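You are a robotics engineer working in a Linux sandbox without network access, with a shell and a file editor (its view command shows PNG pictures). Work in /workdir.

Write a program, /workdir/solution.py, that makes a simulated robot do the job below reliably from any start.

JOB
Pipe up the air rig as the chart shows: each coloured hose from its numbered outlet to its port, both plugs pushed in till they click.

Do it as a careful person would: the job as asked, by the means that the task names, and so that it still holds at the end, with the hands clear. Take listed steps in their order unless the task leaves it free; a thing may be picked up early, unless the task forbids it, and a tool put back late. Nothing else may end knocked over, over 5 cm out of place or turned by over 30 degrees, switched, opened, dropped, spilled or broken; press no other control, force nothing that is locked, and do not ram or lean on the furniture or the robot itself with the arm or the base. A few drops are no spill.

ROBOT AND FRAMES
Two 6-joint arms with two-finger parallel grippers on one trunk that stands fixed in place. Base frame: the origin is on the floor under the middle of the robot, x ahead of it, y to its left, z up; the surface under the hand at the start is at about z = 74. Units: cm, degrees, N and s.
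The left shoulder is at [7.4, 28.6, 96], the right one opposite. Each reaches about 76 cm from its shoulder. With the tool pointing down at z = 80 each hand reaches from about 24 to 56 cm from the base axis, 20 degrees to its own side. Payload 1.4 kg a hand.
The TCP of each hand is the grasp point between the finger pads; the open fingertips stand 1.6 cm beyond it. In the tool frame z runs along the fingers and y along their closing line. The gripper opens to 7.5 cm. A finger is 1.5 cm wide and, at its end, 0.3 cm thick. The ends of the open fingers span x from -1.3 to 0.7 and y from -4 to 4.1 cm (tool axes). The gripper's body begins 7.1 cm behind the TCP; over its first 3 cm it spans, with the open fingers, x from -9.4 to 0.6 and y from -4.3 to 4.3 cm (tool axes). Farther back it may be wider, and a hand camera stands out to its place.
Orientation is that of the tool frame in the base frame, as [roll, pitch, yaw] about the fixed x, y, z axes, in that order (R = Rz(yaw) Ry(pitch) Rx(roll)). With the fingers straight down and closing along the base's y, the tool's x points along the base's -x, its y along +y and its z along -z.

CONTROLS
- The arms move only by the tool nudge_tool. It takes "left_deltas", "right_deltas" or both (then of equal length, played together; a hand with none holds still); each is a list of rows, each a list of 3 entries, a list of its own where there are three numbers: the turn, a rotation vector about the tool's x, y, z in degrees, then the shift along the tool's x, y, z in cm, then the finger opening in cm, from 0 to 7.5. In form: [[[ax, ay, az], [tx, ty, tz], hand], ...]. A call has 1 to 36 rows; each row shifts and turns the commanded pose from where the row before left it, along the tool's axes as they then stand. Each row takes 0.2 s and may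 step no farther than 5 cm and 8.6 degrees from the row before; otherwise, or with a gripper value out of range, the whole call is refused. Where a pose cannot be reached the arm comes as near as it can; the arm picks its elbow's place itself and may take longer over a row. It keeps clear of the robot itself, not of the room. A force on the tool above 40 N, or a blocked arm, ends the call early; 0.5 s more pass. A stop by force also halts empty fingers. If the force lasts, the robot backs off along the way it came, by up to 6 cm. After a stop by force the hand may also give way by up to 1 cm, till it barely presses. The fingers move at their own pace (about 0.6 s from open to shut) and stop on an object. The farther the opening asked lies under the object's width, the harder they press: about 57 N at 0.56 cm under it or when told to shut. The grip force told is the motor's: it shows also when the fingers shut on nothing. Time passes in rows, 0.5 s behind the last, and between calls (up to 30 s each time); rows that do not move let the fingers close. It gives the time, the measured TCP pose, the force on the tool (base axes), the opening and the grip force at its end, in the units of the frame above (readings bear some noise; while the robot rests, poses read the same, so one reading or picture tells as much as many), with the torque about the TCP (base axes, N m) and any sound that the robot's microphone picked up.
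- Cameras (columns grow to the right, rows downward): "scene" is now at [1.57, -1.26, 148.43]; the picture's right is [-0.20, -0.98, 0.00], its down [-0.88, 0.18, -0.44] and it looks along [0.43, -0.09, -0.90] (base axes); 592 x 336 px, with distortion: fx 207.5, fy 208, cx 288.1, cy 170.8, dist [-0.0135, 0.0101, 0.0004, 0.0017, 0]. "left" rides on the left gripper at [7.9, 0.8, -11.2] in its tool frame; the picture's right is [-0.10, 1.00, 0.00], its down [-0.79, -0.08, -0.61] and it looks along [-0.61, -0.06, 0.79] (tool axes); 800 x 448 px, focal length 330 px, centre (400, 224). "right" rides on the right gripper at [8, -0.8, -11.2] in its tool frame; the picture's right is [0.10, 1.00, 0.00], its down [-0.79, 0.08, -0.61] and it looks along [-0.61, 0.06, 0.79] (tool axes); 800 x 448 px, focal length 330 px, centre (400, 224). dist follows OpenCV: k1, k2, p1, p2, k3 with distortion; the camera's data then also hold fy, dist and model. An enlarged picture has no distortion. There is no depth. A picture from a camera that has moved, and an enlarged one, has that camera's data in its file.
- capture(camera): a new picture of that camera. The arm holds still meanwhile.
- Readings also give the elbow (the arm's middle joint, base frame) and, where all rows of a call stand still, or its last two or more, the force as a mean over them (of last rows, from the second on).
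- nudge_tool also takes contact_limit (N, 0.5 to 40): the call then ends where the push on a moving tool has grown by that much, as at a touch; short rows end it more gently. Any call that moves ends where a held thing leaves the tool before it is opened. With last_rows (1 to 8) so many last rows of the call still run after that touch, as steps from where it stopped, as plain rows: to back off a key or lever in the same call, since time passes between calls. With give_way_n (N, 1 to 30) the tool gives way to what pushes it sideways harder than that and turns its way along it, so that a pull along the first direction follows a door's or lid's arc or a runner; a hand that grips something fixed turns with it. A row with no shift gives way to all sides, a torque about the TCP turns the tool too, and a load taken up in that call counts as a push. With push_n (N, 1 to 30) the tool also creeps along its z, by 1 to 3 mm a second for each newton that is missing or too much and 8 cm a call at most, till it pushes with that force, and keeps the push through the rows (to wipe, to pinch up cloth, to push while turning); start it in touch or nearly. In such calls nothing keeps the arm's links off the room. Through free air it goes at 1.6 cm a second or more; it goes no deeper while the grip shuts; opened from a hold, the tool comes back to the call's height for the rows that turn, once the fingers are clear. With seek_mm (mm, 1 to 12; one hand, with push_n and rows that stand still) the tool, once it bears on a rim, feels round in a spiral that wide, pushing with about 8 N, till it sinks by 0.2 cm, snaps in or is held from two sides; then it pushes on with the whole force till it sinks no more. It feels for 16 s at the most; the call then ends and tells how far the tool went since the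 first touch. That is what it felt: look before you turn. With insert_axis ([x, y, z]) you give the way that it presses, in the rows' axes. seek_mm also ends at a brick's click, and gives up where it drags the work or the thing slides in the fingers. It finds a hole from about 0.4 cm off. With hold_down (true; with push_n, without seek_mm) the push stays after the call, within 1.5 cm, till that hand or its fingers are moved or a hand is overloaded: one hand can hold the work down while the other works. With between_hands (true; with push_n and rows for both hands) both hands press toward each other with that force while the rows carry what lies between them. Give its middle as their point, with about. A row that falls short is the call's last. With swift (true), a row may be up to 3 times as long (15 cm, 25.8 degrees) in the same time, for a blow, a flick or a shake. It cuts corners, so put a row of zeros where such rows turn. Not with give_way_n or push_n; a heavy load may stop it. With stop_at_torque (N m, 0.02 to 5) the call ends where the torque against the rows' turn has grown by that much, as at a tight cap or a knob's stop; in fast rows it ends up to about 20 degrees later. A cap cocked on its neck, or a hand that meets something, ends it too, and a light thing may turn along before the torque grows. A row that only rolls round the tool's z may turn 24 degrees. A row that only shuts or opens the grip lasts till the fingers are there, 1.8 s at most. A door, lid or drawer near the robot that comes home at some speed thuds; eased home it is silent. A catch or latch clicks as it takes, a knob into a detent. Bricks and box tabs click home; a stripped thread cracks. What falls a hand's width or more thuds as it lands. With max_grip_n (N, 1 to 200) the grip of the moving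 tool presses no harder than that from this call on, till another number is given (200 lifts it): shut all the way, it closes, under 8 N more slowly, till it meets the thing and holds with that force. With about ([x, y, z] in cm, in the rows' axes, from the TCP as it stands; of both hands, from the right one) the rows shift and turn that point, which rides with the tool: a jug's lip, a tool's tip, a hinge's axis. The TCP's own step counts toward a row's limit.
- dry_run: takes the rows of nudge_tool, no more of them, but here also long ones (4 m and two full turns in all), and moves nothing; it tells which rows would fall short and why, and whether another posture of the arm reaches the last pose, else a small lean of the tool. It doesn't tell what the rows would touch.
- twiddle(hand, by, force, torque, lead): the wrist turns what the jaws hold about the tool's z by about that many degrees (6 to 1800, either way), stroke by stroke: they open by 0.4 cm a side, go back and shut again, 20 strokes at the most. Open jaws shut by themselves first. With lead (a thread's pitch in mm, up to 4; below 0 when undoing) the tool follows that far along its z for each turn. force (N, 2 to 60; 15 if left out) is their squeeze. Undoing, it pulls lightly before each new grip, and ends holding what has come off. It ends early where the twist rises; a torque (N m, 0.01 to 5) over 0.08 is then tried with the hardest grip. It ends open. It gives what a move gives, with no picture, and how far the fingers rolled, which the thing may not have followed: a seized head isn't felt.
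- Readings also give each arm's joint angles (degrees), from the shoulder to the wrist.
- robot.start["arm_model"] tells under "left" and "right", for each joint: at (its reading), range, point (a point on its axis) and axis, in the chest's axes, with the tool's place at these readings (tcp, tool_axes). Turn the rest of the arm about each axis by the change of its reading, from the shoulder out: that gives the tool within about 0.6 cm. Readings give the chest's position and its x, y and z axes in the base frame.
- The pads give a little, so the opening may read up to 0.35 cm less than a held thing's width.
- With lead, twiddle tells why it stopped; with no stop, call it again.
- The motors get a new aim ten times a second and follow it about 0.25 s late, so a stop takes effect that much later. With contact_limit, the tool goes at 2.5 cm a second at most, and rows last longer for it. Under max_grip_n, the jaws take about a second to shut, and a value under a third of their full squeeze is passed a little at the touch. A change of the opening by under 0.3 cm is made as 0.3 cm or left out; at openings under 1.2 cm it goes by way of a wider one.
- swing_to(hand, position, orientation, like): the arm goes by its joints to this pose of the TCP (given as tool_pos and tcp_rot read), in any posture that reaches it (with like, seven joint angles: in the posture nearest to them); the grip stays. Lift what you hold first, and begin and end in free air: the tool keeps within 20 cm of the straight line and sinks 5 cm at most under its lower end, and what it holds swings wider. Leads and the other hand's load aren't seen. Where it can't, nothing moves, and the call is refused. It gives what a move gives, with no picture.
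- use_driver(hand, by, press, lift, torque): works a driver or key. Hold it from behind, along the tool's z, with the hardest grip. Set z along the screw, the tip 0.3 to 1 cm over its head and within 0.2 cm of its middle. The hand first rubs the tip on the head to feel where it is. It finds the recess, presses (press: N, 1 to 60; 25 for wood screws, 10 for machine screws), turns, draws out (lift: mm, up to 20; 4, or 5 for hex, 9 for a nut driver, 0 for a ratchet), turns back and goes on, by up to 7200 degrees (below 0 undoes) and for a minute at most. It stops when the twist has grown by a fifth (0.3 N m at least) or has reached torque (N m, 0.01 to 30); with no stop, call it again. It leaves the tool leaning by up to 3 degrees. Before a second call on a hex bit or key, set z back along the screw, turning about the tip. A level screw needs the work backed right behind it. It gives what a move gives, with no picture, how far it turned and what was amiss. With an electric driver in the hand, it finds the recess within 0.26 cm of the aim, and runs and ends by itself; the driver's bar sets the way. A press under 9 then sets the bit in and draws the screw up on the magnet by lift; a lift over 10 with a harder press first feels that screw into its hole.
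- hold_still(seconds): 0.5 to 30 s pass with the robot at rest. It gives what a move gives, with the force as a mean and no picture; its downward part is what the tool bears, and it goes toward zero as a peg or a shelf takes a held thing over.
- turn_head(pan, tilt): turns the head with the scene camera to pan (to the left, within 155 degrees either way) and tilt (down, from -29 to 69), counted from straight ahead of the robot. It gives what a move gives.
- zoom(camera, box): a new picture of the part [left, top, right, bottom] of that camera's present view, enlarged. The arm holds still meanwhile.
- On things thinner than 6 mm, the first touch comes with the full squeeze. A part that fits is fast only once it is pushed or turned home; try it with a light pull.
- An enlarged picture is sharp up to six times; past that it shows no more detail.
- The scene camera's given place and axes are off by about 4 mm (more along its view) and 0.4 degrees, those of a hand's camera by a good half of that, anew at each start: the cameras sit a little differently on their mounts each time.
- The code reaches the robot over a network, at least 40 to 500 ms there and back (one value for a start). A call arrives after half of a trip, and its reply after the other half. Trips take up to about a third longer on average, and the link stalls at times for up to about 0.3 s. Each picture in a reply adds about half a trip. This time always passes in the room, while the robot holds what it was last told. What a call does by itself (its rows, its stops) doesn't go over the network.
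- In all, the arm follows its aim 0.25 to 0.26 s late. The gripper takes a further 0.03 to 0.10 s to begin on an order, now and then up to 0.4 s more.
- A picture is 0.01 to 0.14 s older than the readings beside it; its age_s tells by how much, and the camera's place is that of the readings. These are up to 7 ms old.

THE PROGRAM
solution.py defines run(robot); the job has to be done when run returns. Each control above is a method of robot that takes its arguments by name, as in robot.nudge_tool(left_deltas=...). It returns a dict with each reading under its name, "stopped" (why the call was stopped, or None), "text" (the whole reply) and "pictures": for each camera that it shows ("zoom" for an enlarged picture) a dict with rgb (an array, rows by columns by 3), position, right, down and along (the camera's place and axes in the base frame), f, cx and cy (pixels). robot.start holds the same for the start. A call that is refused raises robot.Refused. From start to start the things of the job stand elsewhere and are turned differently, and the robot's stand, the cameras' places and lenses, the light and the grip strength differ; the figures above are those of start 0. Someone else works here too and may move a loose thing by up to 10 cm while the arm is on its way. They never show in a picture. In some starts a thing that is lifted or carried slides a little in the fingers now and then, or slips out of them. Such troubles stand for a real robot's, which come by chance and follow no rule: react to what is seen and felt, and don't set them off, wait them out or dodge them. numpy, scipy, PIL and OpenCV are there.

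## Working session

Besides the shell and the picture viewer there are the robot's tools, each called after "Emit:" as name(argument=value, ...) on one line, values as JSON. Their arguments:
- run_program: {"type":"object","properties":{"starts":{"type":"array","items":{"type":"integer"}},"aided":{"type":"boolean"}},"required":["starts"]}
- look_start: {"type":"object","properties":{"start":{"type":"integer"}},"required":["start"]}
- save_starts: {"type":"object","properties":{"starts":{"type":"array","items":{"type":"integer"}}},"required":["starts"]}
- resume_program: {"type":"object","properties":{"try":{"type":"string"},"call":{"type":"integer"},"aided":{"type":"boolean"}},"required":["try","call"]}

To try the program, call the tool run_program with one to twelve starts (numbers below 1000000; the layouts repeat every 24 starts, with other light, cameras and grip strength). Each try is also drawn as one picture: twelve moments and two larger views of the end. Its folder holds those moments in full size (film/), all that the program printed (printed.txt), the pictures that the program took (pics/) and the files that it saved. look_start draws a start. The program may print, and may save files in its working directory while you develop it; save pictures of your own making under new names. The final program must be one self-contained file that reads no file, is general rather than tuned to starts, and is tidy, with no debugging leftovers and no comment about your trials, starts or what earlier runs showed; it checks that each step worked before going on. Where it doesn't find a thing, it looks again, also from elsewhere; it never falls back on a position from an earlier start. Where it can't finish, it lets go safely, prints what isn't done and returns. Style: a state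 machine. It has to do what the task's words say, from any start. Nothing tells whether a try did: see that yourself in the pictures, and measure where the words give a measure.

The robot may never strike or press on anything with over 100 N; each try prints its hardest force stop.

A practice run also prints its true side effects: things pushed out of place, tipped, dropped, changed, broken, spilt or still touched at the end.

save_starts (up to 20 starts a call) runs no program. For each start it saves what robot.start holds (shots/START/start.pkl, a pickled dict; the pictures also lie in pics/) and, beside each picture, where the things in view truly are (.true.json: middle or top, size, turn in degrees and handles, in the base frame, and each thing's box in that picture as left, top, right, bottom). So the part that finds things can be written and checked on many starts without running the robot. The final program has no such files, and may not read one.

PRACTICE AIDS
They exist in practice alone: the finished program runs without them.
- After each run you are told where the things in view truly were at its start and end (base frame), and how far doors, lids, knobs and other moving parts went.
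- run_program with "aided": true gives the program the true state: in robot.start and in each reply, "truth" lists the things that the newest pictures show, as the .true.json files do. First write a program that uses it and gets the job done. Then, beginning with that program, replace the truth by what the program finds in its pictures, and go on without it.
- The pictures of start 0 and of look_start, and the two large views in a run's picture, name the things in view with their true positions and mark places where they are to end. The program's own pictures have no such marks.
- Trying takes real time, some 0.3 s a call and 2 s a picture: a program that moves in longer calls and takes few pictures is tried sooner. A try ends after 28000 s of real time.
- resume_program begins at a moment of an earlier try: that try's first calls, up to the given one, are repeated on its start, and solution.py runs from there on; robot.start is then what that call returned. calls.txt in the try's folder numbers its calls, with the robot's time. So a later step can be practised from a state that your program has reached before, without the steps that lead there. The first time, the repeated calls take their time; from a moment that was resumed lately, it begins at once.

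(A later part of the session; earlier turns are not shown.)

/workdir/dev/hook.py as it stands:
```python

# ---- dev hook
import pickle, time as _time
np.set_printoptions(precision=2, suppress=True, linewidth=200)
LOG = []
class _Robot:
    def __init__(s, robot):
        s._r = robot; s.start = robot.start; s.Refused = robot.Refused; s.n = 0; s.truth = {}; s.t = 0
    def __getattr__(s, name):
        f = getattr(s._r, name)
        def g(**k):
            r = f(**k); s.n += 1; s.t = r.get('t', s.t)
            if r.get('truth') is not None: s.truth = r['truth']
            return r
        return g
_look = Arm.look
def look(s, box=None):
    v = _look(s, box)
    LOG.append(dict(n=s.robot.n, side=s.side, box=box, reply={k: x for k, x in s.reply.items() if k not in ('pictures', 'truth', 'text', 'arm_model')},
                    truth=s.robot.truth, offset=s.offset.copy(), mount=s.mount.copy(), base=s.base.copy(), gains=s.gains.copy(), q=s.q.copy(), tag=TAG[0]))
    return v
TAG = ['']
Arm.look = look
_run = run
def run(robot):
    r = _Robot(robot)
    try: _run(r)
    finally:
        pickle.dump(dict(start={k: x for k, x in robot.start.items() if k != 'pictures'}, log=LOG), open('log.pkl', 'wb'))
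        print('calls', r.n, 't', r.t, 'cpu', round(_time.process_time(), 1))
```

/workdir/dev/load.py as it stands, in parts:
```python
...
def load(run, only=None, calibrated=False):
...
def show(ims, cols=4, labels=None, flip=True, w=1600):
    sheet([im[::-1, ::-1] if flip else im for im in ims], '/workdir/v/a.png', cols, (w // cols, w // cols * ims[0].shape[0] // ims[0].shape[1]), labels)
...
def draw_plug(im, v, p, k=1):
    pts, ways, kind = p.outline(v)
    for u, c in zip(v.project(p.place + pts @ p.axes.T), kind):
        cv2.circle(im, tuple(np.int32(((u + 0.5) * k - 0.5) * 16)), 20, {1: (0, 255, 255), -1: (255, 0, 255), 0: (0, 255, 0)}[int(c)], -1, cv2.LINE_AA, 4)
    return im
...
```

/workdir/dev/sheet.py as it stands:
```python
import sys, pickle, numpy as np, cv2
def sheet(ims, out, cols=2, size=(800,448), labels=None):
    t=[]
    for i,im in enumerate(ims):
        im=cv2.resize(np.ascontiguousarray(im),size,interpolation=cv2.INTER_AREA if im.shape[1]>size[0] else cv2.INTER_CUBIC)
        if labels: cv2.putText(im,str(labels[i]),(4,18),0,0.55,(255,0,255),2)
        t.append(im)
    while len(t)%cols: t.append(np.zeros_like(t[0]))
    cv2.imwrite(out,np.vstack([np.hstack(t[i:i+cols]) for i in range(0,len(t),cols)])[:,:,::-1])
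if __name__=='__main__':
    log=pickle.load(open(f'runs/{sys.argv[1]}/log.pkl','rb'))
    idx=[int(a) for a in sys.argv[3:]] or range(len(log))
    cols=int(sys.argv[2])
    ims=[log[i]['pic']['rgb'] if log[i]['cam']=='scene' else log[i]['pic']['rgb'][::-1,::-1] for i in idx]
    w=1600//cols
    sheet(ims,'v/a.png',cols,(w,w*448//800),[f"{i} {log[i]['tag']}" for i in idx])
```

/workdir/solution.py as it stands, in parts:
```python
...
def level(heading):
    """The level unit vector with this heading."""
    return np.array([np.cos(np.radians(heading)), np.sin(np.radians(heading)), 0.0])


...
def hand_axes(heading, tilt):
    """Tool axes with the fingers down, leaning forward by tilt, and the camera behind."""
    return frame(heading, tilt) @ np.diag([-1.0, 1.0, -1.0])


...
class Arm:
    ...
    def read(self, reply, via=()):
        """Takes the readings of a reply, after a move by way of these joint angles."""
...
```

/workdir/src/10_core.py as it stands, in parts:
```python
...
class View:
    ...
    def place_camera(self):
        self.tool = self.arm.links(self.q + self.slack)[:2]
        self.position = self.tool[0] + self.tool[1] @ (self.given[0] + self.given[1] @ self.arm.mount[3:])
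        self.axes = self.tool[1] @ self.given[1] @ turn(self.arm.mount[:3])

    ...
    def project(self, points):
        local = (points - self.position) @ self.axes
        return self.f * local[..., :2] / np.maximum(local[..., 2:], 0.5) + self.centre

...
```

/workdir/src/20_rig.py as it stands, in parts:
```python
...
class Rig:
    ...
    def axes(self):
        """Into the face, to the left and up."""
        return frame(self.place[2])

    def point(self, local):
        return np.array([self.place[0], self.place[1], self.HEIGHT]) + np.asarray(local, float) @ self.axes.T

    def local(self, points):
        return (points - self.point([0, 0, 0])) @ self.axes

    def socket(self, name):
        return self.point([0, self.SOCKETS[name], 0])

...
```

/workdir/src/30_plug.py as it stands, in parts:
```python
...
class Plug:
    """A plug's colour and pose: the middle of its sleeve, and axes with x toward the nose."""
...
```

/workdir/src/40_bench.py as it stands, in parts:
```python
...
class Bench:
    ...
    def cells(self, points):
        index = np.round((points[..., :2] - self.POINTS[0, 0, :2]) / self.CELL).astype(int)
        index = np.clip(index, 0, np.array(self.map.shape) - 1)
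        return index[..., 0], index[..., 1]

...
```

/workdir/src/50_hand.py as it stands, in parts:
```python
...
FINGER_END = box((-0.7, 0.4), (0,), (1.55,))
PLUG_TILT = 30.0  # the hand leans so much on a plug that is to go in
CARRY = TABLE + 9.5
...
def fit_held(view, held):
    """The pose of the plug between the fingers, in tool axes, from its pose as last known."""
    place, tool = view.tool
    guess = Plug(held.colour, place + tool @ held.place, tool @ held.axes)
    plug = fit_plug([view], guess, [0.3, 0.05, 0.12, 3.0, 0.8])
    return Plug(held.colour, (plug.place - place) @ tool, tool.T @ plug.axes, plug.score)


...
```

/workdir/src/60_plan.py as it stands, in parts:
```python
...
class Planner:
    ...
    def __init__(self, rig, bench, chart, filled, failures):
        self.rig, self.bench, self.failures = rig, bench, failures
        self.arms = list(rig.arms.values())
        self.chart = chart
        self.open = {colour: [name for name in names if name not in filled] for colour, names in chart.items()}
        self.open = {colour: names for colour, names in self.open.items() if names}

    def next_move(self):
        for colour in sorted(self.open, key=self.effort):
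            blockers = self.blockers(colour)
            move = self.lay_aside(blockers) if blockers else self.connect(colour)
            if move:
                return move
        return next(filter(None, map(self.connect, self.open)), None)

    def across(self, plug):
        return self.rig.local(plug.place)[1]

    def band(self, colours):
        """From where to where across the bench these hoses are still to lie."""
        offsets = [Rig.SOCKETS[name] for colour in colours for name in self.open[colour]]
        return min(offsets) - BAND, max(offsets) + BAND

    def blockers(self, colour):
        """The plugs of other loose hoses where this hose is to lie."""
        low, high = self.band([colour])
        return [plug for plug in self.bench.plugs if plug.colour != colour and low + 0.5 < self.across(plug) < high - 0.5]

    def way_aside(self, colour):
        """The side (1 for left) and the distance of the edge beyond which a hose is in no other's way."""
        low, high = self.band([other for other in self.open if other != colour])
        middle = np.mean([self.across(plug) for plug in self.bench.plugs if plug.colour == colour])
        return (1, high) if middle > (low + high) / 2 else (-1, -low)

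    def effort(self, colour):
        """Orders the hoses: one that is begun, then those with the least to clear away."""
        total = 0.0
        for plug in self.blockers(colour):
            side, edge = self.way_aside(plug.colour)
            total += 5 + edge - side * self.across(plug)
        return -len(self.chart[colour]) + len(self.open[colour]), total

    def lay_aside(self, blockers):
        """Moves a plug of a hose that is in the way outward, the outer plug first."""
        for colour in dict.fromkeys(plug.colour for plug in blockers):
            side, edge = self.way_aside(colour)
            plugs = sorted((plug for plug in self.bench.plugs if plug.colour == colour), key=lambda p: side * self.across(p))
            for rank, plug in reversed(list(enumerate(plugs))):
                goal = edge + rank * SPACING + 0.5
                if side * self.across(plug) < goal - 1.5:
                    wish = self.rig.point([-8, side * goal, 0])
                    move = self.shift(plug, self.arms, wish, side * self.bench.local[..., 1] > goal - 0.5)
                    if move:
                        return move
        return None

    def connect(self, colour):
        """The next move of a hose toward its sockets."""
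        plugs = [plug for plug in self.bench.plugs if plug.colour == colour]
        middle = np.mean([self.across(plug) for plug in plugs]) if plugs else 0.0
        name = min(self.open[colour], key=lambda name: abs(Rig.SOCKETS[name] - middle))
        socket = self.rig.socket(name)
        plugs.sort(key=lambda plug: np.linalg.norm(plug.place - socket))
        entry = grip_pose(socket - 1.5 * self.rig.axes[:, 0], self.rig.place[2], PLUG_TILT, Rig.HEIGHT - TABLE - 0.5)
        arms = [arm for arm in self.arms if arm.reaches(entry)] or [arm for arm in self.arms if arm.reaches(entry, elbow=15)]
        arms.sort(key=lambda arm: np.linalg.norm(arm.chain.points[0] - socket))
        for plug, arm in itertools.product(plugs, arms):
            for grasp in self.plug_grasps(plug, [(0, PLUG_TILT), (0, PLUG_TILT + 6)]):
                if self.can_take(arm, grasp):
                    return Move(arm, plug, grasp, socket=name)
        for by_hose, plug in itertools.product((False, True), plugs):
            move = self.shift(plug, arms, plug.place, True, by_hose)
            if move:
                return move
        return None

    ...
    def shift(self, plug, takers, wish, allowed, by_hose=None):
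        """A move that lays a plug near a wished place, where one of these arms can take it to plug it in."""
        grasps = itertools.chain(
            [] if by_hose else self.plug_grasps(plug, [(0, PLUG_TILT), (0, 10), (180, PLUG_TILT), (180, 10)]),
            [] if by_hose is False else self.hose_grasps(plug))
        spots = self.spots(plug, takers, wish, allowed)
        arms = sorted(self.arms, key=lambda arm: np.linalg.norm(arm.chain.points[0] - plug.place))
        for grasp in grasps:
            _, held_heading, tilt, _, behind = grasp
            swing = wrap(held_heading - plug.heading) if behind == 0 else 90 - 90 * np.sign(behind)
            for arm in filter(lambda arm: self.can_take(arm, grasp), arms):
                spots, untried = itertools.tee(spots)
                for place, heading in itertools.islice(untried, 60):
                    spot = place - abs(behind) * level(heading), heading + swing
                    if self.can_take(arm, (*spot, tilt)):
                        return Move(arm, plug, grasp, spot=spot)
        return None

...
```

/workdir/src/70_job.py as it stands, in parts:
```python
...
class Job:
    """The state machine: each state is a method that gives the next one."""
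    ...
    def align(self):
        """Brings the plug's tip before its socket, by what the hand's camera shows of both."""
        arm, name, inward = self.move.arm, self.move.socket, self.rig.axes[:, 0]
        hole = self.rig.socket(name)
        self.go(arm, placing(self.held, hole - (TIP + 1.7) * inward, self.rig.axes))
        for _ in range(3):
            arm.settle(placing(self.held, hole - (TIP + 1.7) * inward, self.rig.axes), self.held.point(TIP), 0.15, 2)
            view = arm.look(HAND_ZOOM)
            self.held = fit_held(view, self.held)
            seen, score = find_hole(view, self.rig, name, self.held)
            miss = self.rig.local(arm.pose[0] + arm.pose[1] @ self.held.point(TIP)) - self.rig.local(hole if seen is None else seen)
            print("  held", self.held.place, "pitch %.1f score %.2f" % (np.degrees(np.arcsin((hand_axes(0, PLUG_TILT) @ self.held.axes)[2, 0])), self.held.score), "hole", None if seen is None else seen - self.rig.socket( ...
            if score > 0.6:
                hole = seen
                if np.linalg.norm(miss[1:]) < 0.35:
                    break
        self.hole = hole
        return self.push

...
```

View /workdir/v/a.png

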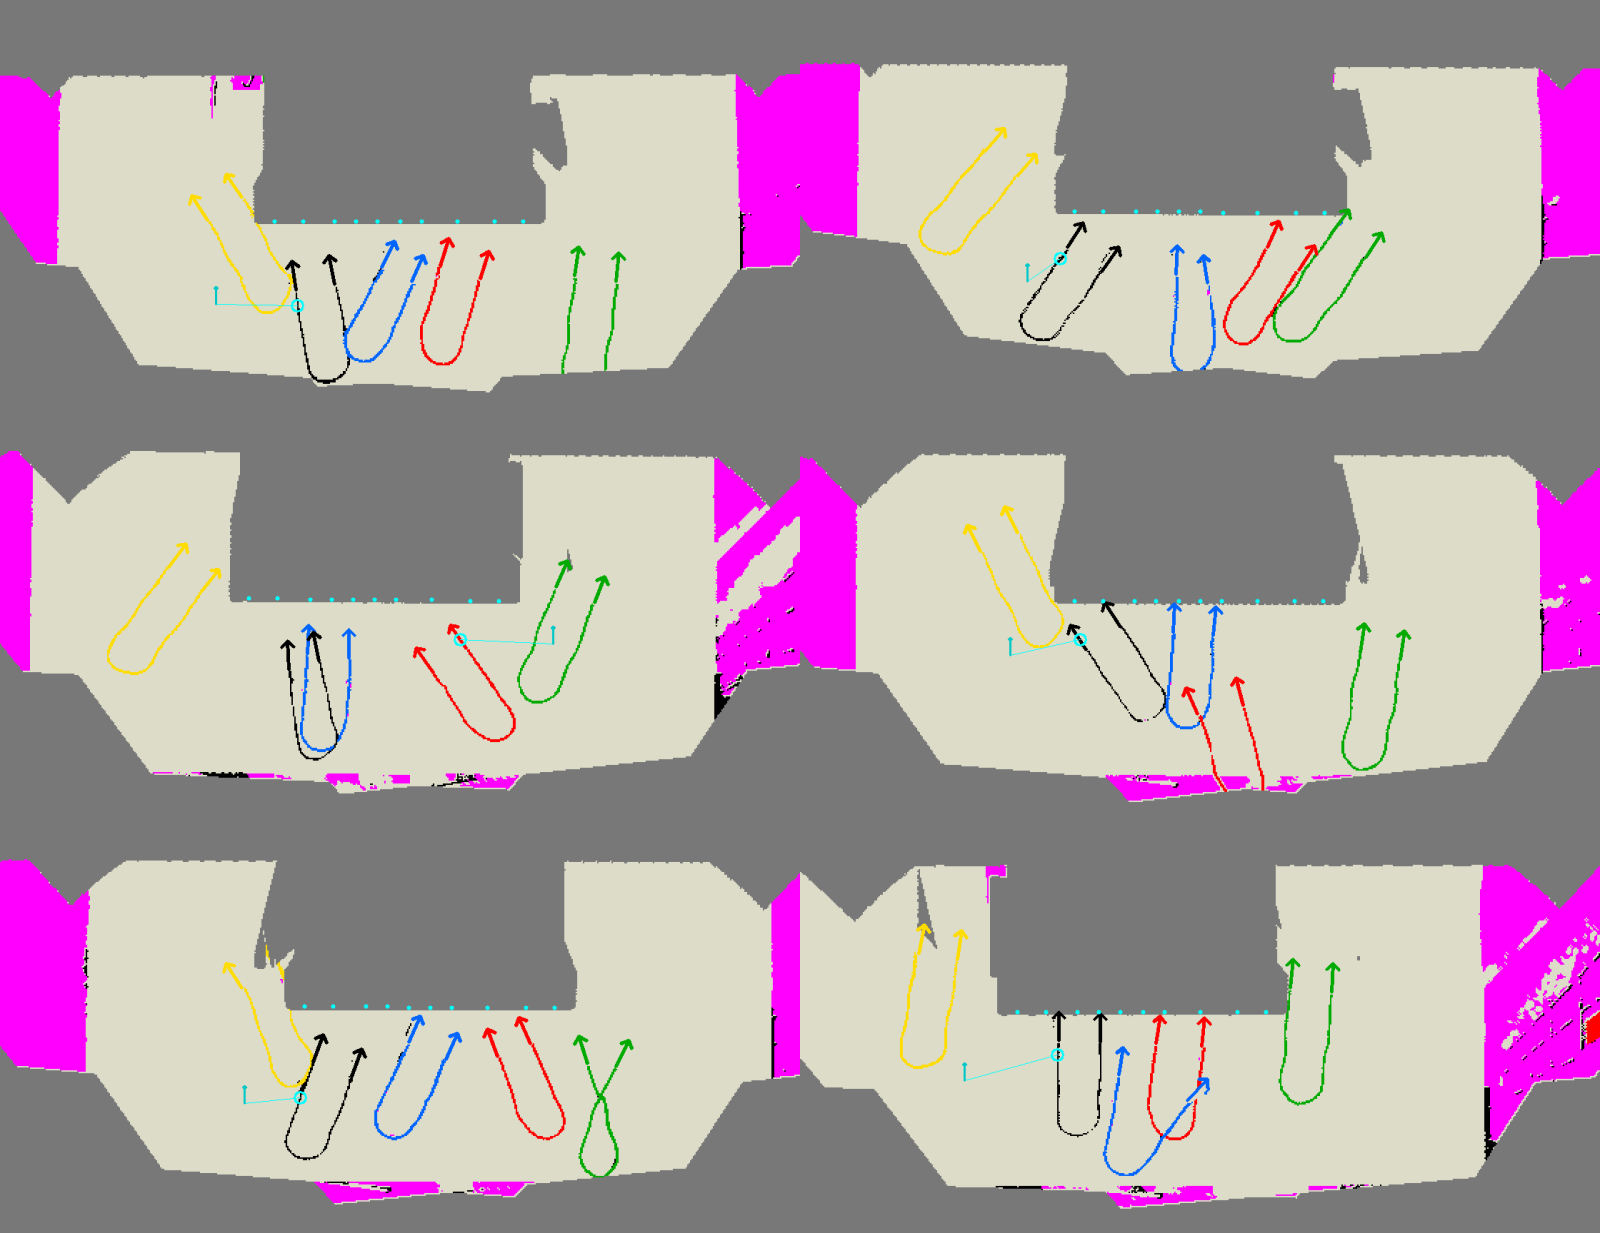

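```bash
cd /workdir && python - <<'E'
s=open('src/60_plan.py').read()
a=s.index("    def next_move(self):"); b=s.index("    def across(self, plug):")
s=s[:a]+'''    def next_move(self):
        for colour in dict.fromkeys(order[0] for order in sorted(itertools.permutations(self.open), key=self.effort)):
            blockers = self.blockers(colour)
            move = self.lay_aside(blockers) if blockers else self.connect(colour)
            if move:
                return move
        return next(filter(None, map(self.connect, self.open)), None)

'''+s[b:]
a=s.index("    def effort(self, colour):"); b=s.index("    def lay_aside(")
s=s[:a]+'''    def effort(self, order):
        """Ranks an order of the hoses: one that is begun comes first, and little has to be laid aside."""
        blockers = {plug for k, colour in enumerate(order) for plug in self.blockers(colour) if plug.colour in order[k:]}
        total = 0.0
        for plug in blockers:
            side, edge = self.way_aside(plug.colour)
            total += 5 + edge - side * self.across(plug)
        return len(self.open[order[0]]), round(total), [-self.band([colour])[0] for colour in order]

'''+s[b:]
s=s.replace("[(0, PLUG_TILT), (0, PLUG_TILT + 6)]","[(0, tilt) for tilt in PLUG_TILTS]").replace("[(0, PLUG_TILT), (0, 10), (180, PLUG_TILT), (180, 10)]","itertools.product((0, 180), (*PLUG_TILTS, 10))")
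s=s.replace("PLUG_TILT,","PLUG_TILTS[0],").replace("PLUG_TILT)","PLUG_TILTS[0])")
s=s.replace("        return self.rig.local(plug.place)[1]\n","        return self.offsets[plug]\n").replace("        self.chart = chart\n","        self.chart = chart\n        self.offsets = {plug: rig.local(plug.place)[1] for plug in bench.plugs}\n")
s=s.replace("    def across(self, plug):\n        return self.offsets[plug]\n\n","").replace("self.across(plug)","self.across[plug]").replace("self.across(p)","self.across[p]").replace("self.offsets","self.across")
open('src/60_plan.py','w').write(s)
s=open('src/50_hand.py').read()
s=s.replace("PLUG_TILT = 30.0  # the hand leans so much on a plug that is to go in","PLUG_TILTS = (30.0, 35.0, 39.0)  # the hand leans so much on a plug that is to go in")
open('src/50_hand.py','w').write(s)
s=open('src/70_job.py').read()
s=s.replace("hand_axes(0, PLUG_TILT)","hand_axes(0, self.move.tilt)")
open('src/70_job.py','w').write(s)
s=open('dev/hook.py').read()
s=s.replace("TAG = ['']\n",'''TAG = ['']
PAL=np.array([(0,100,255),(255,0,0),(255,220,0),(0,0,0),(0,170,0),(220,220,200),(255,0,255),(120,120,120)],np.uint8)
def draw_bench(b,move=None,k=2):
    im=cv2.resize(PAL[b.map],None,fx=k,fy=k,interpolation=cv2.INTER_NEAREST)
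    P=lambda p:tuple(int((i+.5)*k) for i in b.cells(p)[::-1])
    m=cv2.resize(np.uint8(b.fixed),None,fx=k,fy=k,interpolation=cv2.INTER_NEAREST)>0; im[m]=im[m]*0.8
    for p in b.plugs: cv2.arrowedLine(im,P(p.point(-2)),P(p.point(3)),[int(c) for c in PAL[COLOURS.index(p.colour)]],4,tipLength=.3)
    for n in Rig.SOCKETS: cv2.circle(im,P(b.rig.socket(n)),3,(0,255,255),-1)
    if move:
        cv2.circle(im,P(move.place),8,(0,255,255),2)
        cv2.line(im,P(move.place),P(b.rig.socket(move.socket) if move.socket else move.spot[0]),(0,255,255),1)
        if move.spot: cv2.arrowedLine(im,P(move.spot[0]),P(move.spot[0]+3*level(move.spot[1])),(0,200,200),2)
    return im
MAPS = []
def _wrap(name):
    f = getattr(Job, name)
    def g(s):
        TAG[0] = name
        r = f(s)
        if name == 'choose':
            m = s.move
            print('#%d call %d t %.0f n=%d' % (len(MAPS), s.robot.n, s.robot.t, len(s.bench.plugs)), m and '%s %s %s h%.0f t%.0f o%.1f b%.0f -> %s' % (m.arm.side, m.plug.colour, m.place[:2], m.heading, m.tilt, m.opening, m.behind, m.socket or (m.spot[0][:2], round(m.spot[1]))))
            MAPS.append(0); cv2.imwrite('map%02d.png' % (len(MAPS) - 1), draw_bench(s.bench, m)[::-1, ::-1, ::-1])
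        return r
    setattr(Job, name, g)
for _n in ('find_rig', 'read_chart', 'survey', 'choose', 'take_plug', 'take_hose', 'lay', 'let_go', 'align', 'push', 'recover', 'finish'): _wrap(_n)
JOB = []
_init = Job.__init__
def _i(s, r): _init(s, r); JOB.append(s)
Job.__init__ = _i
''')
s=s.replace("tag=TAG[0]))","tag=TAG[0], rig=JOB[0].rig.place, held=JOB[0].held and (JOB[0].held.colour, JOB[0].held.place, JOB[0].held.axes), socket=JOB[0].move and JOB[0].move.socket, filled=dict(JOB[0].filled), qs={k: a.q.copy() for k, a in JOB[0].arms.items()}, k=len(MAPS)))")
open('dev/hook.py','w').write(s)
E
cat > dev/b.sh <<'E'
cd /workdir && cat src/*.py dev/hook.py > solution.py && python -m py_compile solution.py && rm -rf __pycache__
E
cat > dev/maps.py <<'E'
import sys,glob,cv2
from sheet import sheet
run=sys.argv[1]; fs=sorted(glob.glob(f'/workdir/runs/{run}/map*.png'))
idx=[int(a) for a in sys.argv[2:]] or list(range(len(fs)))
cols=2 if len(idx)<=4 else 3 if len(idx)<=9 else 4
w=1600//cols
sheet([cv2.imread(fs[i])[110:570,60:1000,::-1] for i in idx],'/workdir/v/a.png',cols,(w,w*460//940),idx)
E
sh dev/b.sh; cd dev;  OMP_NUM_THREADS=1 python t_plan.py
```

```text
1 10 1.7 0.1 ('left', 'black', array([32.37, 19.73, 74.25]), 7, 15.0, 2.4, np.float64(4.42), None, (array([32.58, 34.  , 74.65]), np.float64(0.0)))
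4 10 1.3 0.0 ('left', 'black', array([44.09, 23.85, 74.65]), -32, 35.0, 3.0, 0.0, None, (array([41.  , 32.  , 74.65]), np.float64(0.0)))
6 10 1.5 0.0 ('right', 'red', array([45.84, -8.73, 74.65]), 35, 30.0, 3.0, 0.0, None, (array([ 45.  , -25.  ,  74.65]), np.float64(0.0)))
8 10 1.2 0.0 ('left', 'black', array([45.74, 22.81, 74.65]), 34, 30.0, 3.0, 0.0, None, (array([43.  , 35.  , 74.65]), np.float64(0.0)))
9 9 1.3 0.1 ('left', 'black', array([37.62, 19.36, 74.25]), -12, 15.0, 2.4, np.float64(8.42), None, (array([36.58, 29.  , 74.65]), np.float64(0.0)))
12 10 1.4 0.0 ('left', 'black', array([49.45, 26.5 , 74.65]), -1, 35.0, 3.0, 0.0, None, (array([45.  , 43.  , 74.65]), np.float64(0.0)))
```

Emit:
run_program(starts=[0,2], aided=true)

```text
start 0: the program ran to its end; ended at 894 s after 600 calls; force stops 1, the hardest at 40 N; side effects: air red hose a is still touched; picture: runs/020_start0/film.png
truly, at the start (base frame, cm): blue air hose middle [27.2, -10.3, 74.3]; blue hose plug middle [37.5, -4.2, 74.6], turned -77.0 degrees; blue hose plug middle [39.2, -11.2, 74.6], turned -77.0 degrees; red air hose middle [30.0, -24.5, 74.3]; red hose plug middle [41.3, -20.8, 74.6], turned -90.0 degrees; red hose plug middle [41.4, -28.0, 74.6], turned -90.0 degrees; yellow air hose middle [29.3, 15.0, 74.3]; yellow hose plug middle [42.3, 19.2, 74.6], turned -87.0 degrees; yellow hose plug middle [42.6, 12.0, 74.6], turned -87.0 degrees; black air hose middle [33.9, 1.0, 74.3]; black hose plug middle [44.9, 2.7, 74.6], turned -89.0 degrees; black hose plug middle [45.0, -4.5, 74.6], turned -89.0 degrees; green air hose middle [42.5, -37.7, 74.3]; green hose plug middle [56.1, -39.2, 74.6], turned -112.0 degrees; green hose plug middle [53.5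, -45.9, 74.6], turned -112.0 degrees
truly, at the end (base frame, cm): blue air hose middle [36.8, 6.5, 76.0]; blue hose plug middle [47.4, 3.2, 77.6], turned -90.0 degrees; blue hose plug middle [47.4, 8.8, 77.6], turned -90.0 degrees; red air hose middle [33.1, -5.5, 75.5]; red hose plug middle [46.0, -1.6, 77.9], turned -90.0 degrees; red hose plug middle [40.5, -16.7, 74.7], turned -127.0 degrees; yellow air hose middle [28.5, 18.2, 74.3]; yellow hose plug middle [41.8, 22.3, 74.6], turned -82.0 degrees; yellow hose plug middle [41.4, 16.9, 74.6], turned -81.0 degrees; black air hose middle [28.0, 30.4, 74.4]; black hose plug middle [36.3, 24.9, 74.6], turned -122.0 degrees; black hose plug middle [39.7, 27.1, 74.7], turned -87.0 degrees; air chart middle [70.8, 1.1, 87.3], turned -96.0 degrees
 held [-1.05  0.15  2.5 ] pitch 6.9 score 0.49 hole None 0.00 miss [-1.77  0.14 -0.1 ]
  held [-1.1   0.15  2.48] pitch 6.0 score 0.50 hole None 0.00 miss [-1.66 -0.03  0.02]
  held [-1.04  0.11  2.52] pitch 6.3 score 0.49 hole None 0.00 miss [-1.85 -0.31 -0.06]
  pre 0.0838425602318286 [-0.25 -0.01  0.07]
    F 1 [ 0.86 -0.62  0.09] [-6.1 -4.9  0.9]  False
    F 3 [ 1.06 -0.56 -0.05] [-12.5  -8.1   1.4]  False
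    F 12 [ 1.4  -0.78  0.09] [-19.4  -7.5   1.8]  False
    relaxed [ 1.21 -0.81 -0.07]
    F 21 [ 1.77 -1.02  0.23] [-33.2 -11.5   1.6]  False
    relaxed [ 1.18 -1.19 -0.23]
    F 23 [ 1.83 -1.4   0.12] [-35.  -11.5   0. ]  False
    relaxed [ 1.24 -1.55 -0.44]
    F 25 [ 1.89 -1.68 -0.09] [-35.5 -12.5  -1.2]  False
    relaxed [ 1.25 -1.59 -0.42]
  held [-1.16  0.13  2.56] pitch 7.8 score 0.49 hole None 0.00 miss [-1.52  0.01  0.06]
  held [-1.07  0.14  2.51] pitch 6.5 score 0.50 hole None 0.00 miss [-1.68 -0.08 -0.05]
  held [-1.1   0.15  2.49] pitch 5.9 score 0.50 hole None 0.00 miss [-1.65 -0.15 -0.03]
  pre 0.10574523819969116 [-0.22 -0.02  0.07]
    F 1 [ 0.75 -0.64  0.08] [-7.7 -5.9  1.4]  False
    F 3 [ 1.07 -0.43  0.26] [-10.4  -5.9   1. ]  False
    F 12 [ 1.46 -0.71  0.37] [-20.5  -7.    2.1]  False
    relaxed [ 1.25 -0.73  0.25]
    F 21 [ 1.84 -0.96  0.53] [-29.6  -7.7   2. ]  False
    relaxed [ 1.29 -1.29  0.1 ]
    F 23 [ 1.91 -1.42  0.32] [-32.8 -10.7   1.8]  False
    relaxed [ 1.28 -1.33 -0.03]
    F 25 [ 1.37 -1.21  0.03] [1.8 3.8 0.4] stopped in row 11 (right hand): the arm was blocked; the com False
    relaxed [ 1.27 -1.24 -0.04]
  held [-1.15  0.13  2.55] pitch 6.6 score 0.50 hole None 0.00 miss [-1.56  0.24  0.12]
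  held [-1.06  0.17  2.42] pitch 6.9 score 0.49 hole None 0.00 miss [-1.75  0.18 -0.05]
  held [-1.07  0.14  2.43] pitch 5.8 score 0.50 hole None 0.00 miss [-1.55 -0.05 -0.06]
  pre 0.05387620753314804 [-0.31 -0.05 -0.01]
    F 1 [ 0.81 -0.89 -0.13] [-7.6 -6.   1.4]  False
    F 3 [ 1.06 -0.77 -0.15] [-11.6  -7.9   1.5]  False
    F 12 [ 1.42 -1.04 -0.04] [-21.1  -9.5   2.2]  False
    relaxed [ 1.2  -1.11 -0.18]
    F 21 [ 1.77 -1.23  0.11] [-30.7 -10.1   1.5]  False
    relaxed [ 1.24 -1.14 -0.13]
    F 23 [ 1.32 -1.03 -0.07] [ 0.4  2.  -0.8] stopped in row 11 (right hand): the arm was blocked; the com False
    relaxed [ 1.24 -1.1  -0.17]
    F 25 [ 1.31 -1.04 -0.1 ] [ 1.1  3.1 -0.6] stopped in row 11 (right hand): the arm was blocked; the com False
    relaxed [ 1.21 -1.06 -0.18]
calls 600 t 894.3 cpu 34.8

start 2: the program ran to its end; ended at 1260 s after 648 calls; force stops 5, the hardest at 40 N; side effects: air blue hose b is still touched; picture: runs/020_start2/film.png
truly, at the start (base frame, cm): blue air hose middle [32.2, 3.4, 74.3]; blue hose plug middle [44.0, 4.8, 74.6], turned -100.0 degrees; blue hose plug middle [42.7, -2.2, 74.6], turned -100.0 degrees; red air hose middle [31.3, -8.4, 74.3]; red hose plug middle [43.2, -7.9, 74.6], turned -106.0 degrees; red hose plug middle [41.3, -14.9, 74.6], turned -106.0 degrees; yellow air hose middle [52.7, 40.7, 74.3]; yellow hose plug middle [66.3, 39.5, 74.6], turned -110.0 degrees; yellow hose plug middle [63.8, 32.8, 74.6], turned -110.0 degrees; black air hose middle [33.4, 21.1, 74.3]; black hose plug middle [45.0, 24.2, 74.6], turned -92.0 degrees; black hose plug middle [44.7, 17.0, 74.6], turned -92.0 degrees; green air hose middle [31.3, -30.9, 74.3]; green hose plug middle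 [44.2, -26.5, 74.6], turned -86.0 degrees; green hose plug middle [44.7, -33.7, 74.6], turned -86.0 degrees
truly, at the end (base frame, cm): blue air hose middle [36.6, 17.7, 76.4]; blue hose plug middle [47.4, 13.2, 77.6], turned -91.0 degrees; blue hose plug middle [46.0, 18.9, 78.3], turned -90.0 degrees; red air hose middle [31.3, -8.4, 74.3]; red hose plug middle [43.2, -7.9, 74.6], turned -104.0 degrees; red hose plug middle [41.3, -14.9, 74.6], turned -106.0 degrees; yellow air hose middle [52.7, 40.7, 74.3]; black air hose middle [29.4, 29.7, 74.3]; black hose plug middle [40.6, 32.3, 74.6], turned -93.0 degrees; black hose plug middle [41.0, 27.3, 74.6], turned -87.0 degrees; green air hose middle [31.3, -30.9, 74.3]; green hose plug middle [44.2, -26.5, 74.6], turned -86.0 degrees; green hose plug middle [44.7, -33.7, 74.6], turned -86.0 degrees; air chart middle [74.6, 5.8, 87.3], turned -84.0 degrees
.31  0.02 -0.  ]
    F 1 [0.68 0.15 0.19] [-7.7  0.7  0.9]  False
    F 3 [ 0.84  0.15 -0.07] [-10.9   1.7   2.4]  False
    F 12 [1.17 0.3  0.13] [-20.5   2.6   0.3]  False
    relaxed [ 0.84  0.4  -0.06]
    F 21 [0.93 0.36 0.02] [ 0.3 -0.3 -0.7] stopped in row 11 (left hand): the arm was blocked; the comm False
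    relaxed [ 0.84  0.39 -0.05]
    F 23 [1.04 0.33 0.1 ] [-0.2 -1.4 -2.1] stopped in row 11 (left hand): the arm was blocked; the comm False
    relaxed [ 0.82  0.37 -0.05]
    F 25 [0.97 0.32 0.09] [ 1.2 -1.6 -2. ] stopped in row 10 (left hand): the arm was blocked; the comm False
    relaxed [ 0.83  0.37 -0.05]
  held [-0.8 -0.1  2.3] pitch 3.0 score 0.52 hole [0.   0.12 0.02] 0.53 miss [-1.42 -0.16  0.23]
  held [-0.76 -0.11  2.26] pitch 2.3 score 0.50 hole None 0.00 miss [-1.75  0.08 -0.12]
  held [-0.8  -0.09  2.23] pitch 2.1 score 0.51 hole None 0.00 miss [-1.64  0.02 -0.01]
  pre 0.04894627763611526 [-0.32  0.04 -0.03]
    F 1 [0.67 0.26 0.08] [-6.3  1.1  2. ]  False
    F 3 [ 0.84  0.21 -0.06] [-11.1   4.1   1.9]  False
    F 12 [1.2  0.32 0.14] [-22.1   3.7   1. ]  False
    relaxed [ 0.86  0.43 -0.06]
    F 21 [0.93 0.39 0.03] [ 0.1 -0.7 -0.3] stopped in row 11 (left hand): the arm was blocked; the comm False
    relaxed [ 0.84  0.42 -0.03]
    F 23 [1.02 0.36 0.09] [ 0.7 -0.1 -1.8] stopped in row 10 (left hand): the arm was blocked; the comm False
    relaxed [ 0.83  0.42 -0.04]
    F 25 [1.   0.37 0.12] [ 1.8 -0.8 -1.5] stopped in row 10 (left hand): the arm was blocked; the comm False
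    relaxed [ 0.84  0.42 -0.01]
  held [-0.78 -0.11  2.29] pitch 3.1 score 0.51 hole None 0.00 miss [-1.65 -0.08  0.1 ]
  held [-0.76 -0.09  2.25] pitch 2.1 score 0.51 hole None 0.00 miss [-1.87 -0.05  0.02]
  held [-0.76 -0.1   2.23] pitch 2.1 score 0.51 hole None 0.00 miss [-1.83  0.04 -0.03]
  pre 0.0567538363338366 [-0.35  0.02 -0.02]
    F 1 [0.69 0.07 0.22] [-8.   1.2  1.5]  False
    F 3 [0.83 0.05 0.22] [-12.1   2.6   2.1]  False
    F 12 [1.15 0.21 0.37] [-23.3   2.7   2.9]  False
    relaxed [0.83 0.3  0.21]
    F 21 [1.06 0.22 0.34] [-0.9 -1.3 -1.5] stopped in row 11 (left hand): the arm was blocked; the comm False
    relaxed [0.8  0.3  0.21]
    F 23 [0.92 0.26 0.29] [ 0.4 -1.2 -0.5] stopped in row 11 (left hand): the arm was blocked; the comm False
    relaxed [0.8 0.3 0.2]
    F 25 [0.93 0.26 0.3 ] [ 1.1 -1.3 -1. ] stopped in row 10 (left hand): the arm was blocked; the comm False
    relaxed [0.79 0.3  0.23]
calls 648 t 1259.2 cpu 45.3
```

```bash
cd /workdir; head -c 5200 runs/020_start0/printed.txt; grep -a "^#\|trouble\|click" runs/020_start2/printed.txt; cd dev; python maps.py 020_start0
```

```text
#0 call 48 t 68 n=10 left black [43.7   2.58] h0 t35 o3.0 b0 -> (array([39., 23.]), 0)
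#1 call 80 t 117 n=10 left black [36.05  5.86] h-30 t30 o3.0 b0 -> (array([39., 27.]), 0)
#2 call 112 t 169 n=10 left blue [36.15 -4.27] h13 t30 o3.0 b0 -> 1
trouble: a move was stopped: stopped in row 3 (left hand): the force on the tool passed its limit at 40 N (the readings are from after the stop); the commanded pose is now the measured one
#3 call 136 t 209 n=10 left blue [36.31 -4.55] h13 t30 o3.0 b0 -> 1
  held [ 0.05 -0.05  1.43] pitch 2.0 score 0.55 hole None 0.00 miss [-1.67 -0.09  0.06]
  held [ 0.04 -0.02  1.41] pitch 1.9 score 0.56 hole None 0.00 miss [-1.88  0.19 -0.62]
  held [-0.02 -0.06  1.48] pitch 4.0 score 0.55 hole None 0.00 miss [-1.31 -0.21  0.13]
  pre 0.05491423658284469 [-0.33 -0.01  0.04]
    F 1 [0.28 0.17 0.04] [-7.5  4.2  1.1]  False
    F 3 [0.45 0.1  0.07] [-10.1   5.9   0.8]  False
    F 12 [0.79 0.24 0.18] [-21.1   7.1   1.3]  False
    relaxed [0.58 0.36 0.11]
    F 21 [1.08 0.35 0.25] [-31.5   9.1   2.9]  False
    relaxed [0.57 0.39 0.08]
    F 23 [1.15 0.38 0.31] [-32.    9.2   1.8]  False
    relaxed [0.63 0.46 0.11]
    F 25 [1.21 0.4  0.31] [-36.3  10.2   2. ]  False
    relaxed [0.61 0.44 0.07]
  held [ 0.03 -0.02  1.44] pitch 2.0 score 0.56 hole None 0.00 miss [-2.25  0.19 -0.46]
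  held [ 0.03 -0.05  1.39] pitch 1.8 score 0.55 hole None 0.00 miss [-1.69 -0.14 -0.07]
  held [ 0.07 -0.04  1.42] pitch 2.0 score 0.56 hole None 0.00 miss [-1.7  -0.09 -0.01]
  pre 0.08481310757211094 [-0.23 -0.04  0.01]
    F 1 [ 0.43 -0.13  0.03] [-7.8  5.5  1.8]  False
    F 3 [ 0.72 -0.05 -0.04] [-11.5   5.3   0.8]  False
    F 12 [1.52 0.01 0.05] [-19.2   6.7  -0.5]  False
    relaxed [ 1.33  0.11 -0.02]
    F 21 [2.36 0.08 0.19] [-26.3   6.6  -0.6]  True
    relaxed [ 1.93  0.19 -0.04]
blue clicked in 1
#4 call 213 t 323 n=9 right blue [34.11 -7.66] h-36 t15 o2.4 b5 -> (array([ 33.58, -14.  ]), 0)
#5 call 244 t 370 n=8 left blue [ 37.3  -17.58] h-53 t30 o3.0 b0 -> LID DOWN
trouble: the fingers have no room
#6 call 263 t 401 n=9 left blue [ 37.27 -17.57] h-54 t30 o3.0 b0 -> LID DOWN
  held [ 0.11 -0.05  1.5 ] pitch 1.3 score 0.54 hole [-0.   -0.06  0.11] 0.46 miss [-1.64  0.    0.13]
  held [ 0.18 -0.05  1.38] pitch 1.3 score 0.55 hole None 0.00 miss [-2.28  0.38 -0.34]
  held [ 0.14 -0.05  1.39] pitch 1.3 score 0.54 hole [-0.   -0.    0.11] 0.50 miss [-1.52 -0.09  0.04]
  pre 0.06625275399305522 [-0.25  0.04  0.02]
    F 1 [ 0.42 -0.13  0.05] [-6.7  4.7  0.3]  False
    F 3 [ 0.66  0.02 -0.04] [-8.7  3.7  0.2]  False
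    F 12 [1.55 0.01 0.01] [-17.3   6.3  -1.3]  False
    relaxed [ 1.33  0.12 -0.08]
    F 21 [2.46 0.11 0.15] [-28.7   5.2   0.2]  True
    relaxed [ 1.88  0.05 -0.14]
blue clicked in LID DOWN
#7 call 314 t 479 n=8 left yellow [40.98 18.81] h2 t30 o3.0 b0 -> (array([42., 23.]), 15)
#8 call 346 t 530 n=8 left yellow [41.59 11.85] h-2 t30 o3.0 b0 -> (array([40., 17.]), 0)
#9 call 379 t 582 n=8 right red [ 39.94 -20.82] h1 t30 o3.0 b0 -> 2
  held [-0.67  0.07  1.78] pitch 2.2 score 0.49 hole [ 0.    0.07 -0.04] 0.73 miss [-1.14  0.01  0.32]
  pre 0.07840724318079191 [-0.25  0.05  0.03]
    F 1 [ 0.37  0.01 -0.2 ] [-8.  -6.9  1.8]  False
    F 3 [0.56 0.06 0.01] [-9.7 -7.4 -1.6]  False
    F 12 [ 1.45 -0.23  0.16] [-17.4  -6.   -1.5]  False
    relaxed [ 1.19 -0.1  -0.01]
    F 21 [ 1.91 -0.45  0.26] [-29.   -9.    1.2]  False
    relaxed [ 1.44 -0.24  0.01]
    F 23 [ 2.04 -0.52  0.27] [-34.1  -8.9   0.8]  False
    relaxed [ 1.46 -0.24 -0.03]
    F 25 [ 2.11 -0.57  0.32] [-35.3 -11.1   1.3]  False
    relaxed [ 1.47 -0.22 -0.02]
  held [-0.8   0.09  1.93] pitch 2.8 score 0.49 hole None 0.00 miss [-1.63 -0.08 -0.11]
  held [-0.8   0.11  2.05] pitch 3.6 score 0.48 hole None 0.00 miss [-1.7   0.08  0.02]
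  held [-0.9   0.13  2.19] pitch 4.8 score 0.50 hole None 0.00 miss [-1.56  0.08 -0.  ]
  pre 0.11465970100926814 [-0.37 -0.09 -0.  ]
    F 1 [0.71 0.38 0.07] [-7.3 -5.7  1. ]  False
    F 3 [ 0.82  0.31 -0.06] [-11.8  -6.4   1.8]  False
    F 12 [0.85 0.34 0.02] [-0.5  0.6 -0.1] stopped in row 7 (right hand): the arm was blocked; the comm False
    relaxed [ 0.81  0.34 -0.01]
    F 21 [0.9  0.33 0.09] [ 0.4  2.  -1.3] stopped in row 11 (right hand): the arm was blocked; the com False
    relaxed [ 0.83  0.28 -0.  ]
    F 23 [0.99 0.36 0.14] [1.7 4.7 0. ] stopped in row 11 (right hand): the arm was blocked; the com False
    relaxed [0.84 0.23 0.02]
    F 25 [1.   0.28 0.13] [ 2.   4.1 -0.3] stopped in row 11 (right hand): the arm was blocked; the com False
    relaxed [0.86 0.16 0.01]
  held [-0.97  0.14  2.28] pitch 4.2 score 0.51 hole [ 0.    0.1  -0.01] 0.65 miss [-1.04 -0.5   0.3 ]
  held [-1.02  0.13  2.33] pitch 5.0 score 0.49 hole None 0.00 miss [-1.38 -0.25 -0.06]
  held [-1.12  0.17  2.44] pitch 7.4 score 0.50 hole [ 0.    0.17 -0.07] 0.70 miss [-1.21 -0.07  0.46]
  pre 0.04241567925616249 [-0.34 -0.    0.01]
    F 1 [ 0.69 -0.59  0.16] [-7.2 -6.4  0.6]  False
    F 3 [ 1.07 -0.4   0.29] [-11.9  -7.8   1.4]  False
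    F 12 [ 1.47 -0.69  0.39] [-21.6  -6.2   2. ]  False
    relaxed [ 1.14 -0.88  0.16]
    F 21 [ 1.79 -1.21  0.39] [-32.1 -11.3   0.9]  False
    relaxed [ 1.29 #0 call 48 t 90 n=10 left black [43.7  23.71] h-4 t30 o3.0 b0 -> (array([40., 32.]), 0)
trouble: a move was stopped: stopped in row 3 (left hand): the force on the tool passed its limit at 40 N (the readings are from after the stop); the commanded pose is now the measured one
#1 call 71 t 137 n=10 left black [43.77 23.77] h-2 t30 o3.0 b0 -> (array([40., 32.]), 0)
#2 call 104 t 204 n=10 left black [42.77 17.57] h-14 t30 o3.0 b0 -> (array([40., 27.]), 0)
#3 call 134 t 267 n=10 left blue [42.78  4.42] h-13 t30 o3.0 b0 -> 1
blue clicked in 1
#4 call 182 t 363 n=9 right blue [33.85  1.92] h-37 t15 o2.4 b8 -> (array([32.58,  5.  ]), 0)
trouble: a move was stopped: stopped in row 3 (right hand): the force on the tool passed its limit at 40 N (the readings are from after the stop); the commanded pose is now the measured one
#5 call 205 t 408 n=9 right blue [32.01  3.17] h-27 t15 o2.4 b10 -> (array([30.98,  9.21]), -30)
trouble: a move was stopped: stopped in row 3 (right hand): the force on the tool passed its limit at 40 N (the readings are from after the stop); the commanded pose is now the measured one
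#6 call 228 t 457 n=9 left blue [41.45 -2.35] h-29 t30 o3.0 b0 -> LID DOWN
trouble: the fingers have no room
#7 call 247 t 496 n=9 right blue [30.06  4.31] h-37 t15 o2.4 b12 -> (array([31.22, 12.78]), -45)
#8 call 279 t 559 n=9 left blue [40.64  3.08] h-39 t30 o3.0 b0 -> LID DOWN
trouble: the fingers have no room
#9 call 298 t 597 n=9 left blue [34.54  7.43] h-34 t15 o2.4 b7 -> (array([31.58,  0.  ]), 0)
trouble: a move was stopped: stopped in row 3 (left hand): the force on the tool passed its limit at 40 N (the readings are from after the stop); the commanded pose is now the measured one
#10 call 322 t 647 n=9 left blue [32.9   8.81] h-39 t15 o2.4 b9 -> (array([31.84, -4.71]), 30)
#11 call 355 t 715 n=9 left blue [32.54  1.93] h-6 t15 o2.4 b10 -> (array([30.98, 11.21]), -30)
#12 call 388 t 783 n=9 left blue [40.42  6.69] h-20 t30 o3.0 b0 -> LID DOWN
trouble: a move was stopped: stopped in row 3 (left hand): the force on the tool passed its limit at 40 N (the readings are from after the stop); the commanded pose is now the measured one
#13 call 412 t 833 n=9 left blue [40.34  6.64] h-21 t30 o3.0 b0 -> LID DOWN
```

View /workdir/v/a.png

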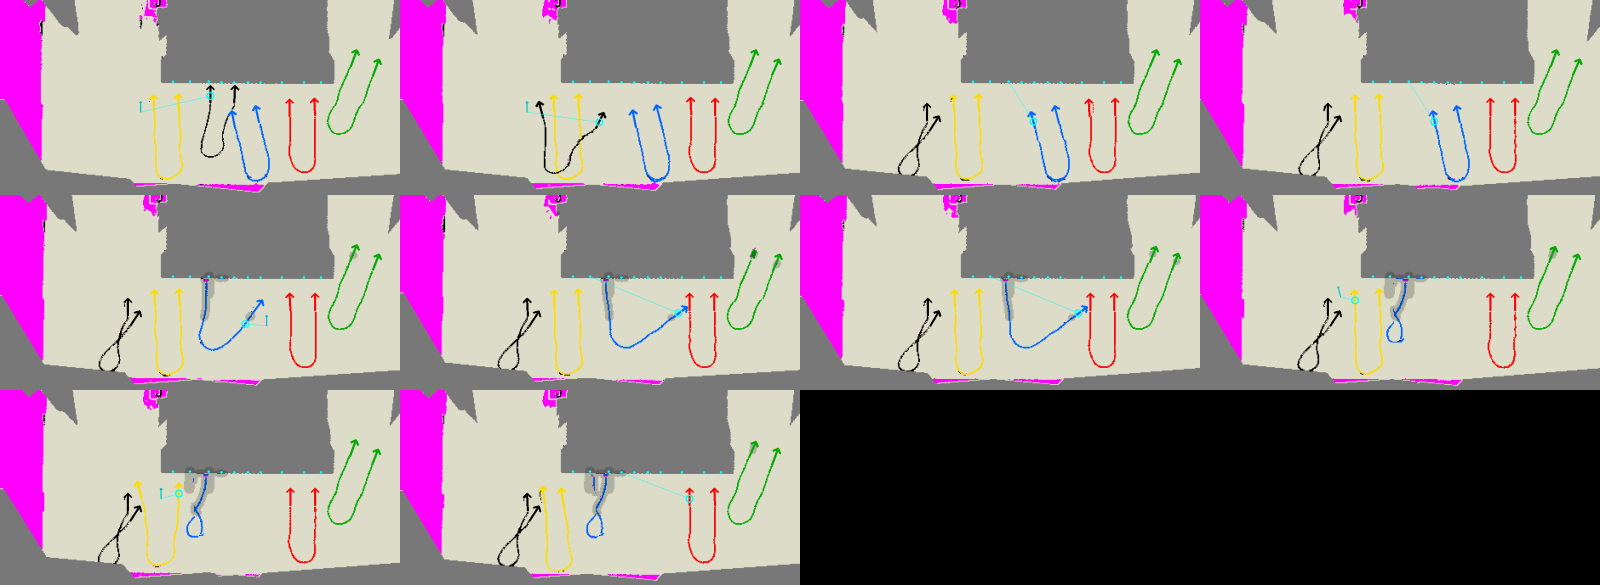

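```bash
cd /workdir/dev && cat > t_held.py <<'E'
from load import *
def held_views(run, tags=('align','push')):
    arms,V=load(run,only=lambda i,l:l['box'] is not None and l['tag'] in tags and l['held'],calibrated=True)
    rig=Rig(arms)
    for v in V:
        l=v.log; a=v.arm; a.offset,a.mount,a.base,a.gains=l['offset'],l['mount'],l['base'],l['gains']; v.place_camera(); rig.place=l['rig']
    return V,rig
def truth_in_tool(v,rig):
    l=v.log; tool=v.tool
    g=np.array([rig.place[0]-(48.43+5*round((rig.place[0]+0.6-48.43)/5)),rig.place[1]-(-4.41+5*round((rig.place[1]+4.41)/5)),0])
    T=[np.array(t['centre'])+g for t in l['truth'] if t['name']==l['held'][0]+' hose plug']
    if not T: return np.zeros(3)
    c=min(T,key=lambda c:np.linalg.norm(c-tool[0]))-0.55*rig.axes[:,0]
    return (c-tool[0])@tool[1]
def world(v,h): return Plug(h.colour,v.tool[0]+v.tool[1]@h.place,v.tool[1]@h.axes)
if __name__=='__main__':
    ims=[]
    for run,idx in (('020_start0',(0,3,7,10)),('020_start2',(0,4))):
        V,rig=held_views(run); print(rig.place,[v.arm.mount for v in V[:1]+V[-1:]])
        for i in idx:
            v=V[i]; h=Plug(*v.log['held']); f=fit_held(v,h)
            print(run,i,h.place,f.place,'true',truth_in_tool(v,rig))
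            im=draw_plug(v.rgb.copy(),v,world(v,f)); cv2.circle(im,tuple(np.int32(v.project(rig.socket(v.log['socket'])))),3,(255,0,0),-1); ims.append(im[:,100:700])
    show(ims,3)
E
OMP_NUM_THREADS=1 python t_held.py
```

```text
[47.85 -4.6  -0.32] [array([ 0.13,  0.11,  0.11, -0.04, -0.17, -0.3 ]), array([ 0.07, -0.62,  1.44, -0.21,  0.42, -0.03])]
020_start0 0 [-0.07  0.    1.46] [ 0.05 -0.05  1.43] true [0.35 0.01 1.1 ]
020_start0 3 [-0.02 -0.06  1.48] [-0.01 -0.05  1.5 ] true [ 0.46 -0.15  1.08]
020_start0 7 [0.1  0.   1.58] [ 0.11 -0.05  1.5 ] true [0.49 0.08 0.99]
020_start0 10 [-0.08 -0.    1.31] [-0.67  0.07  1.78] true [-0.49 -0.12  1.44]
[47.97  5.04 -0.75] [array([0.22, 0.08, 0.03, 0.05, 0.09, 0.21]), array([0.22, 0.08, 0.03, 0.05, 0.09, 0.21])]
020_start2 0 [-0.3   0.    1.42] [-0.33 -0.06  1.64] true [-0.09 -0.19  1.38]
020_start2 4 [-0.51 -0.11  1.7 ] [-0.58 -0.09  1.83] true [-0.29 -0.15  1.31]
```

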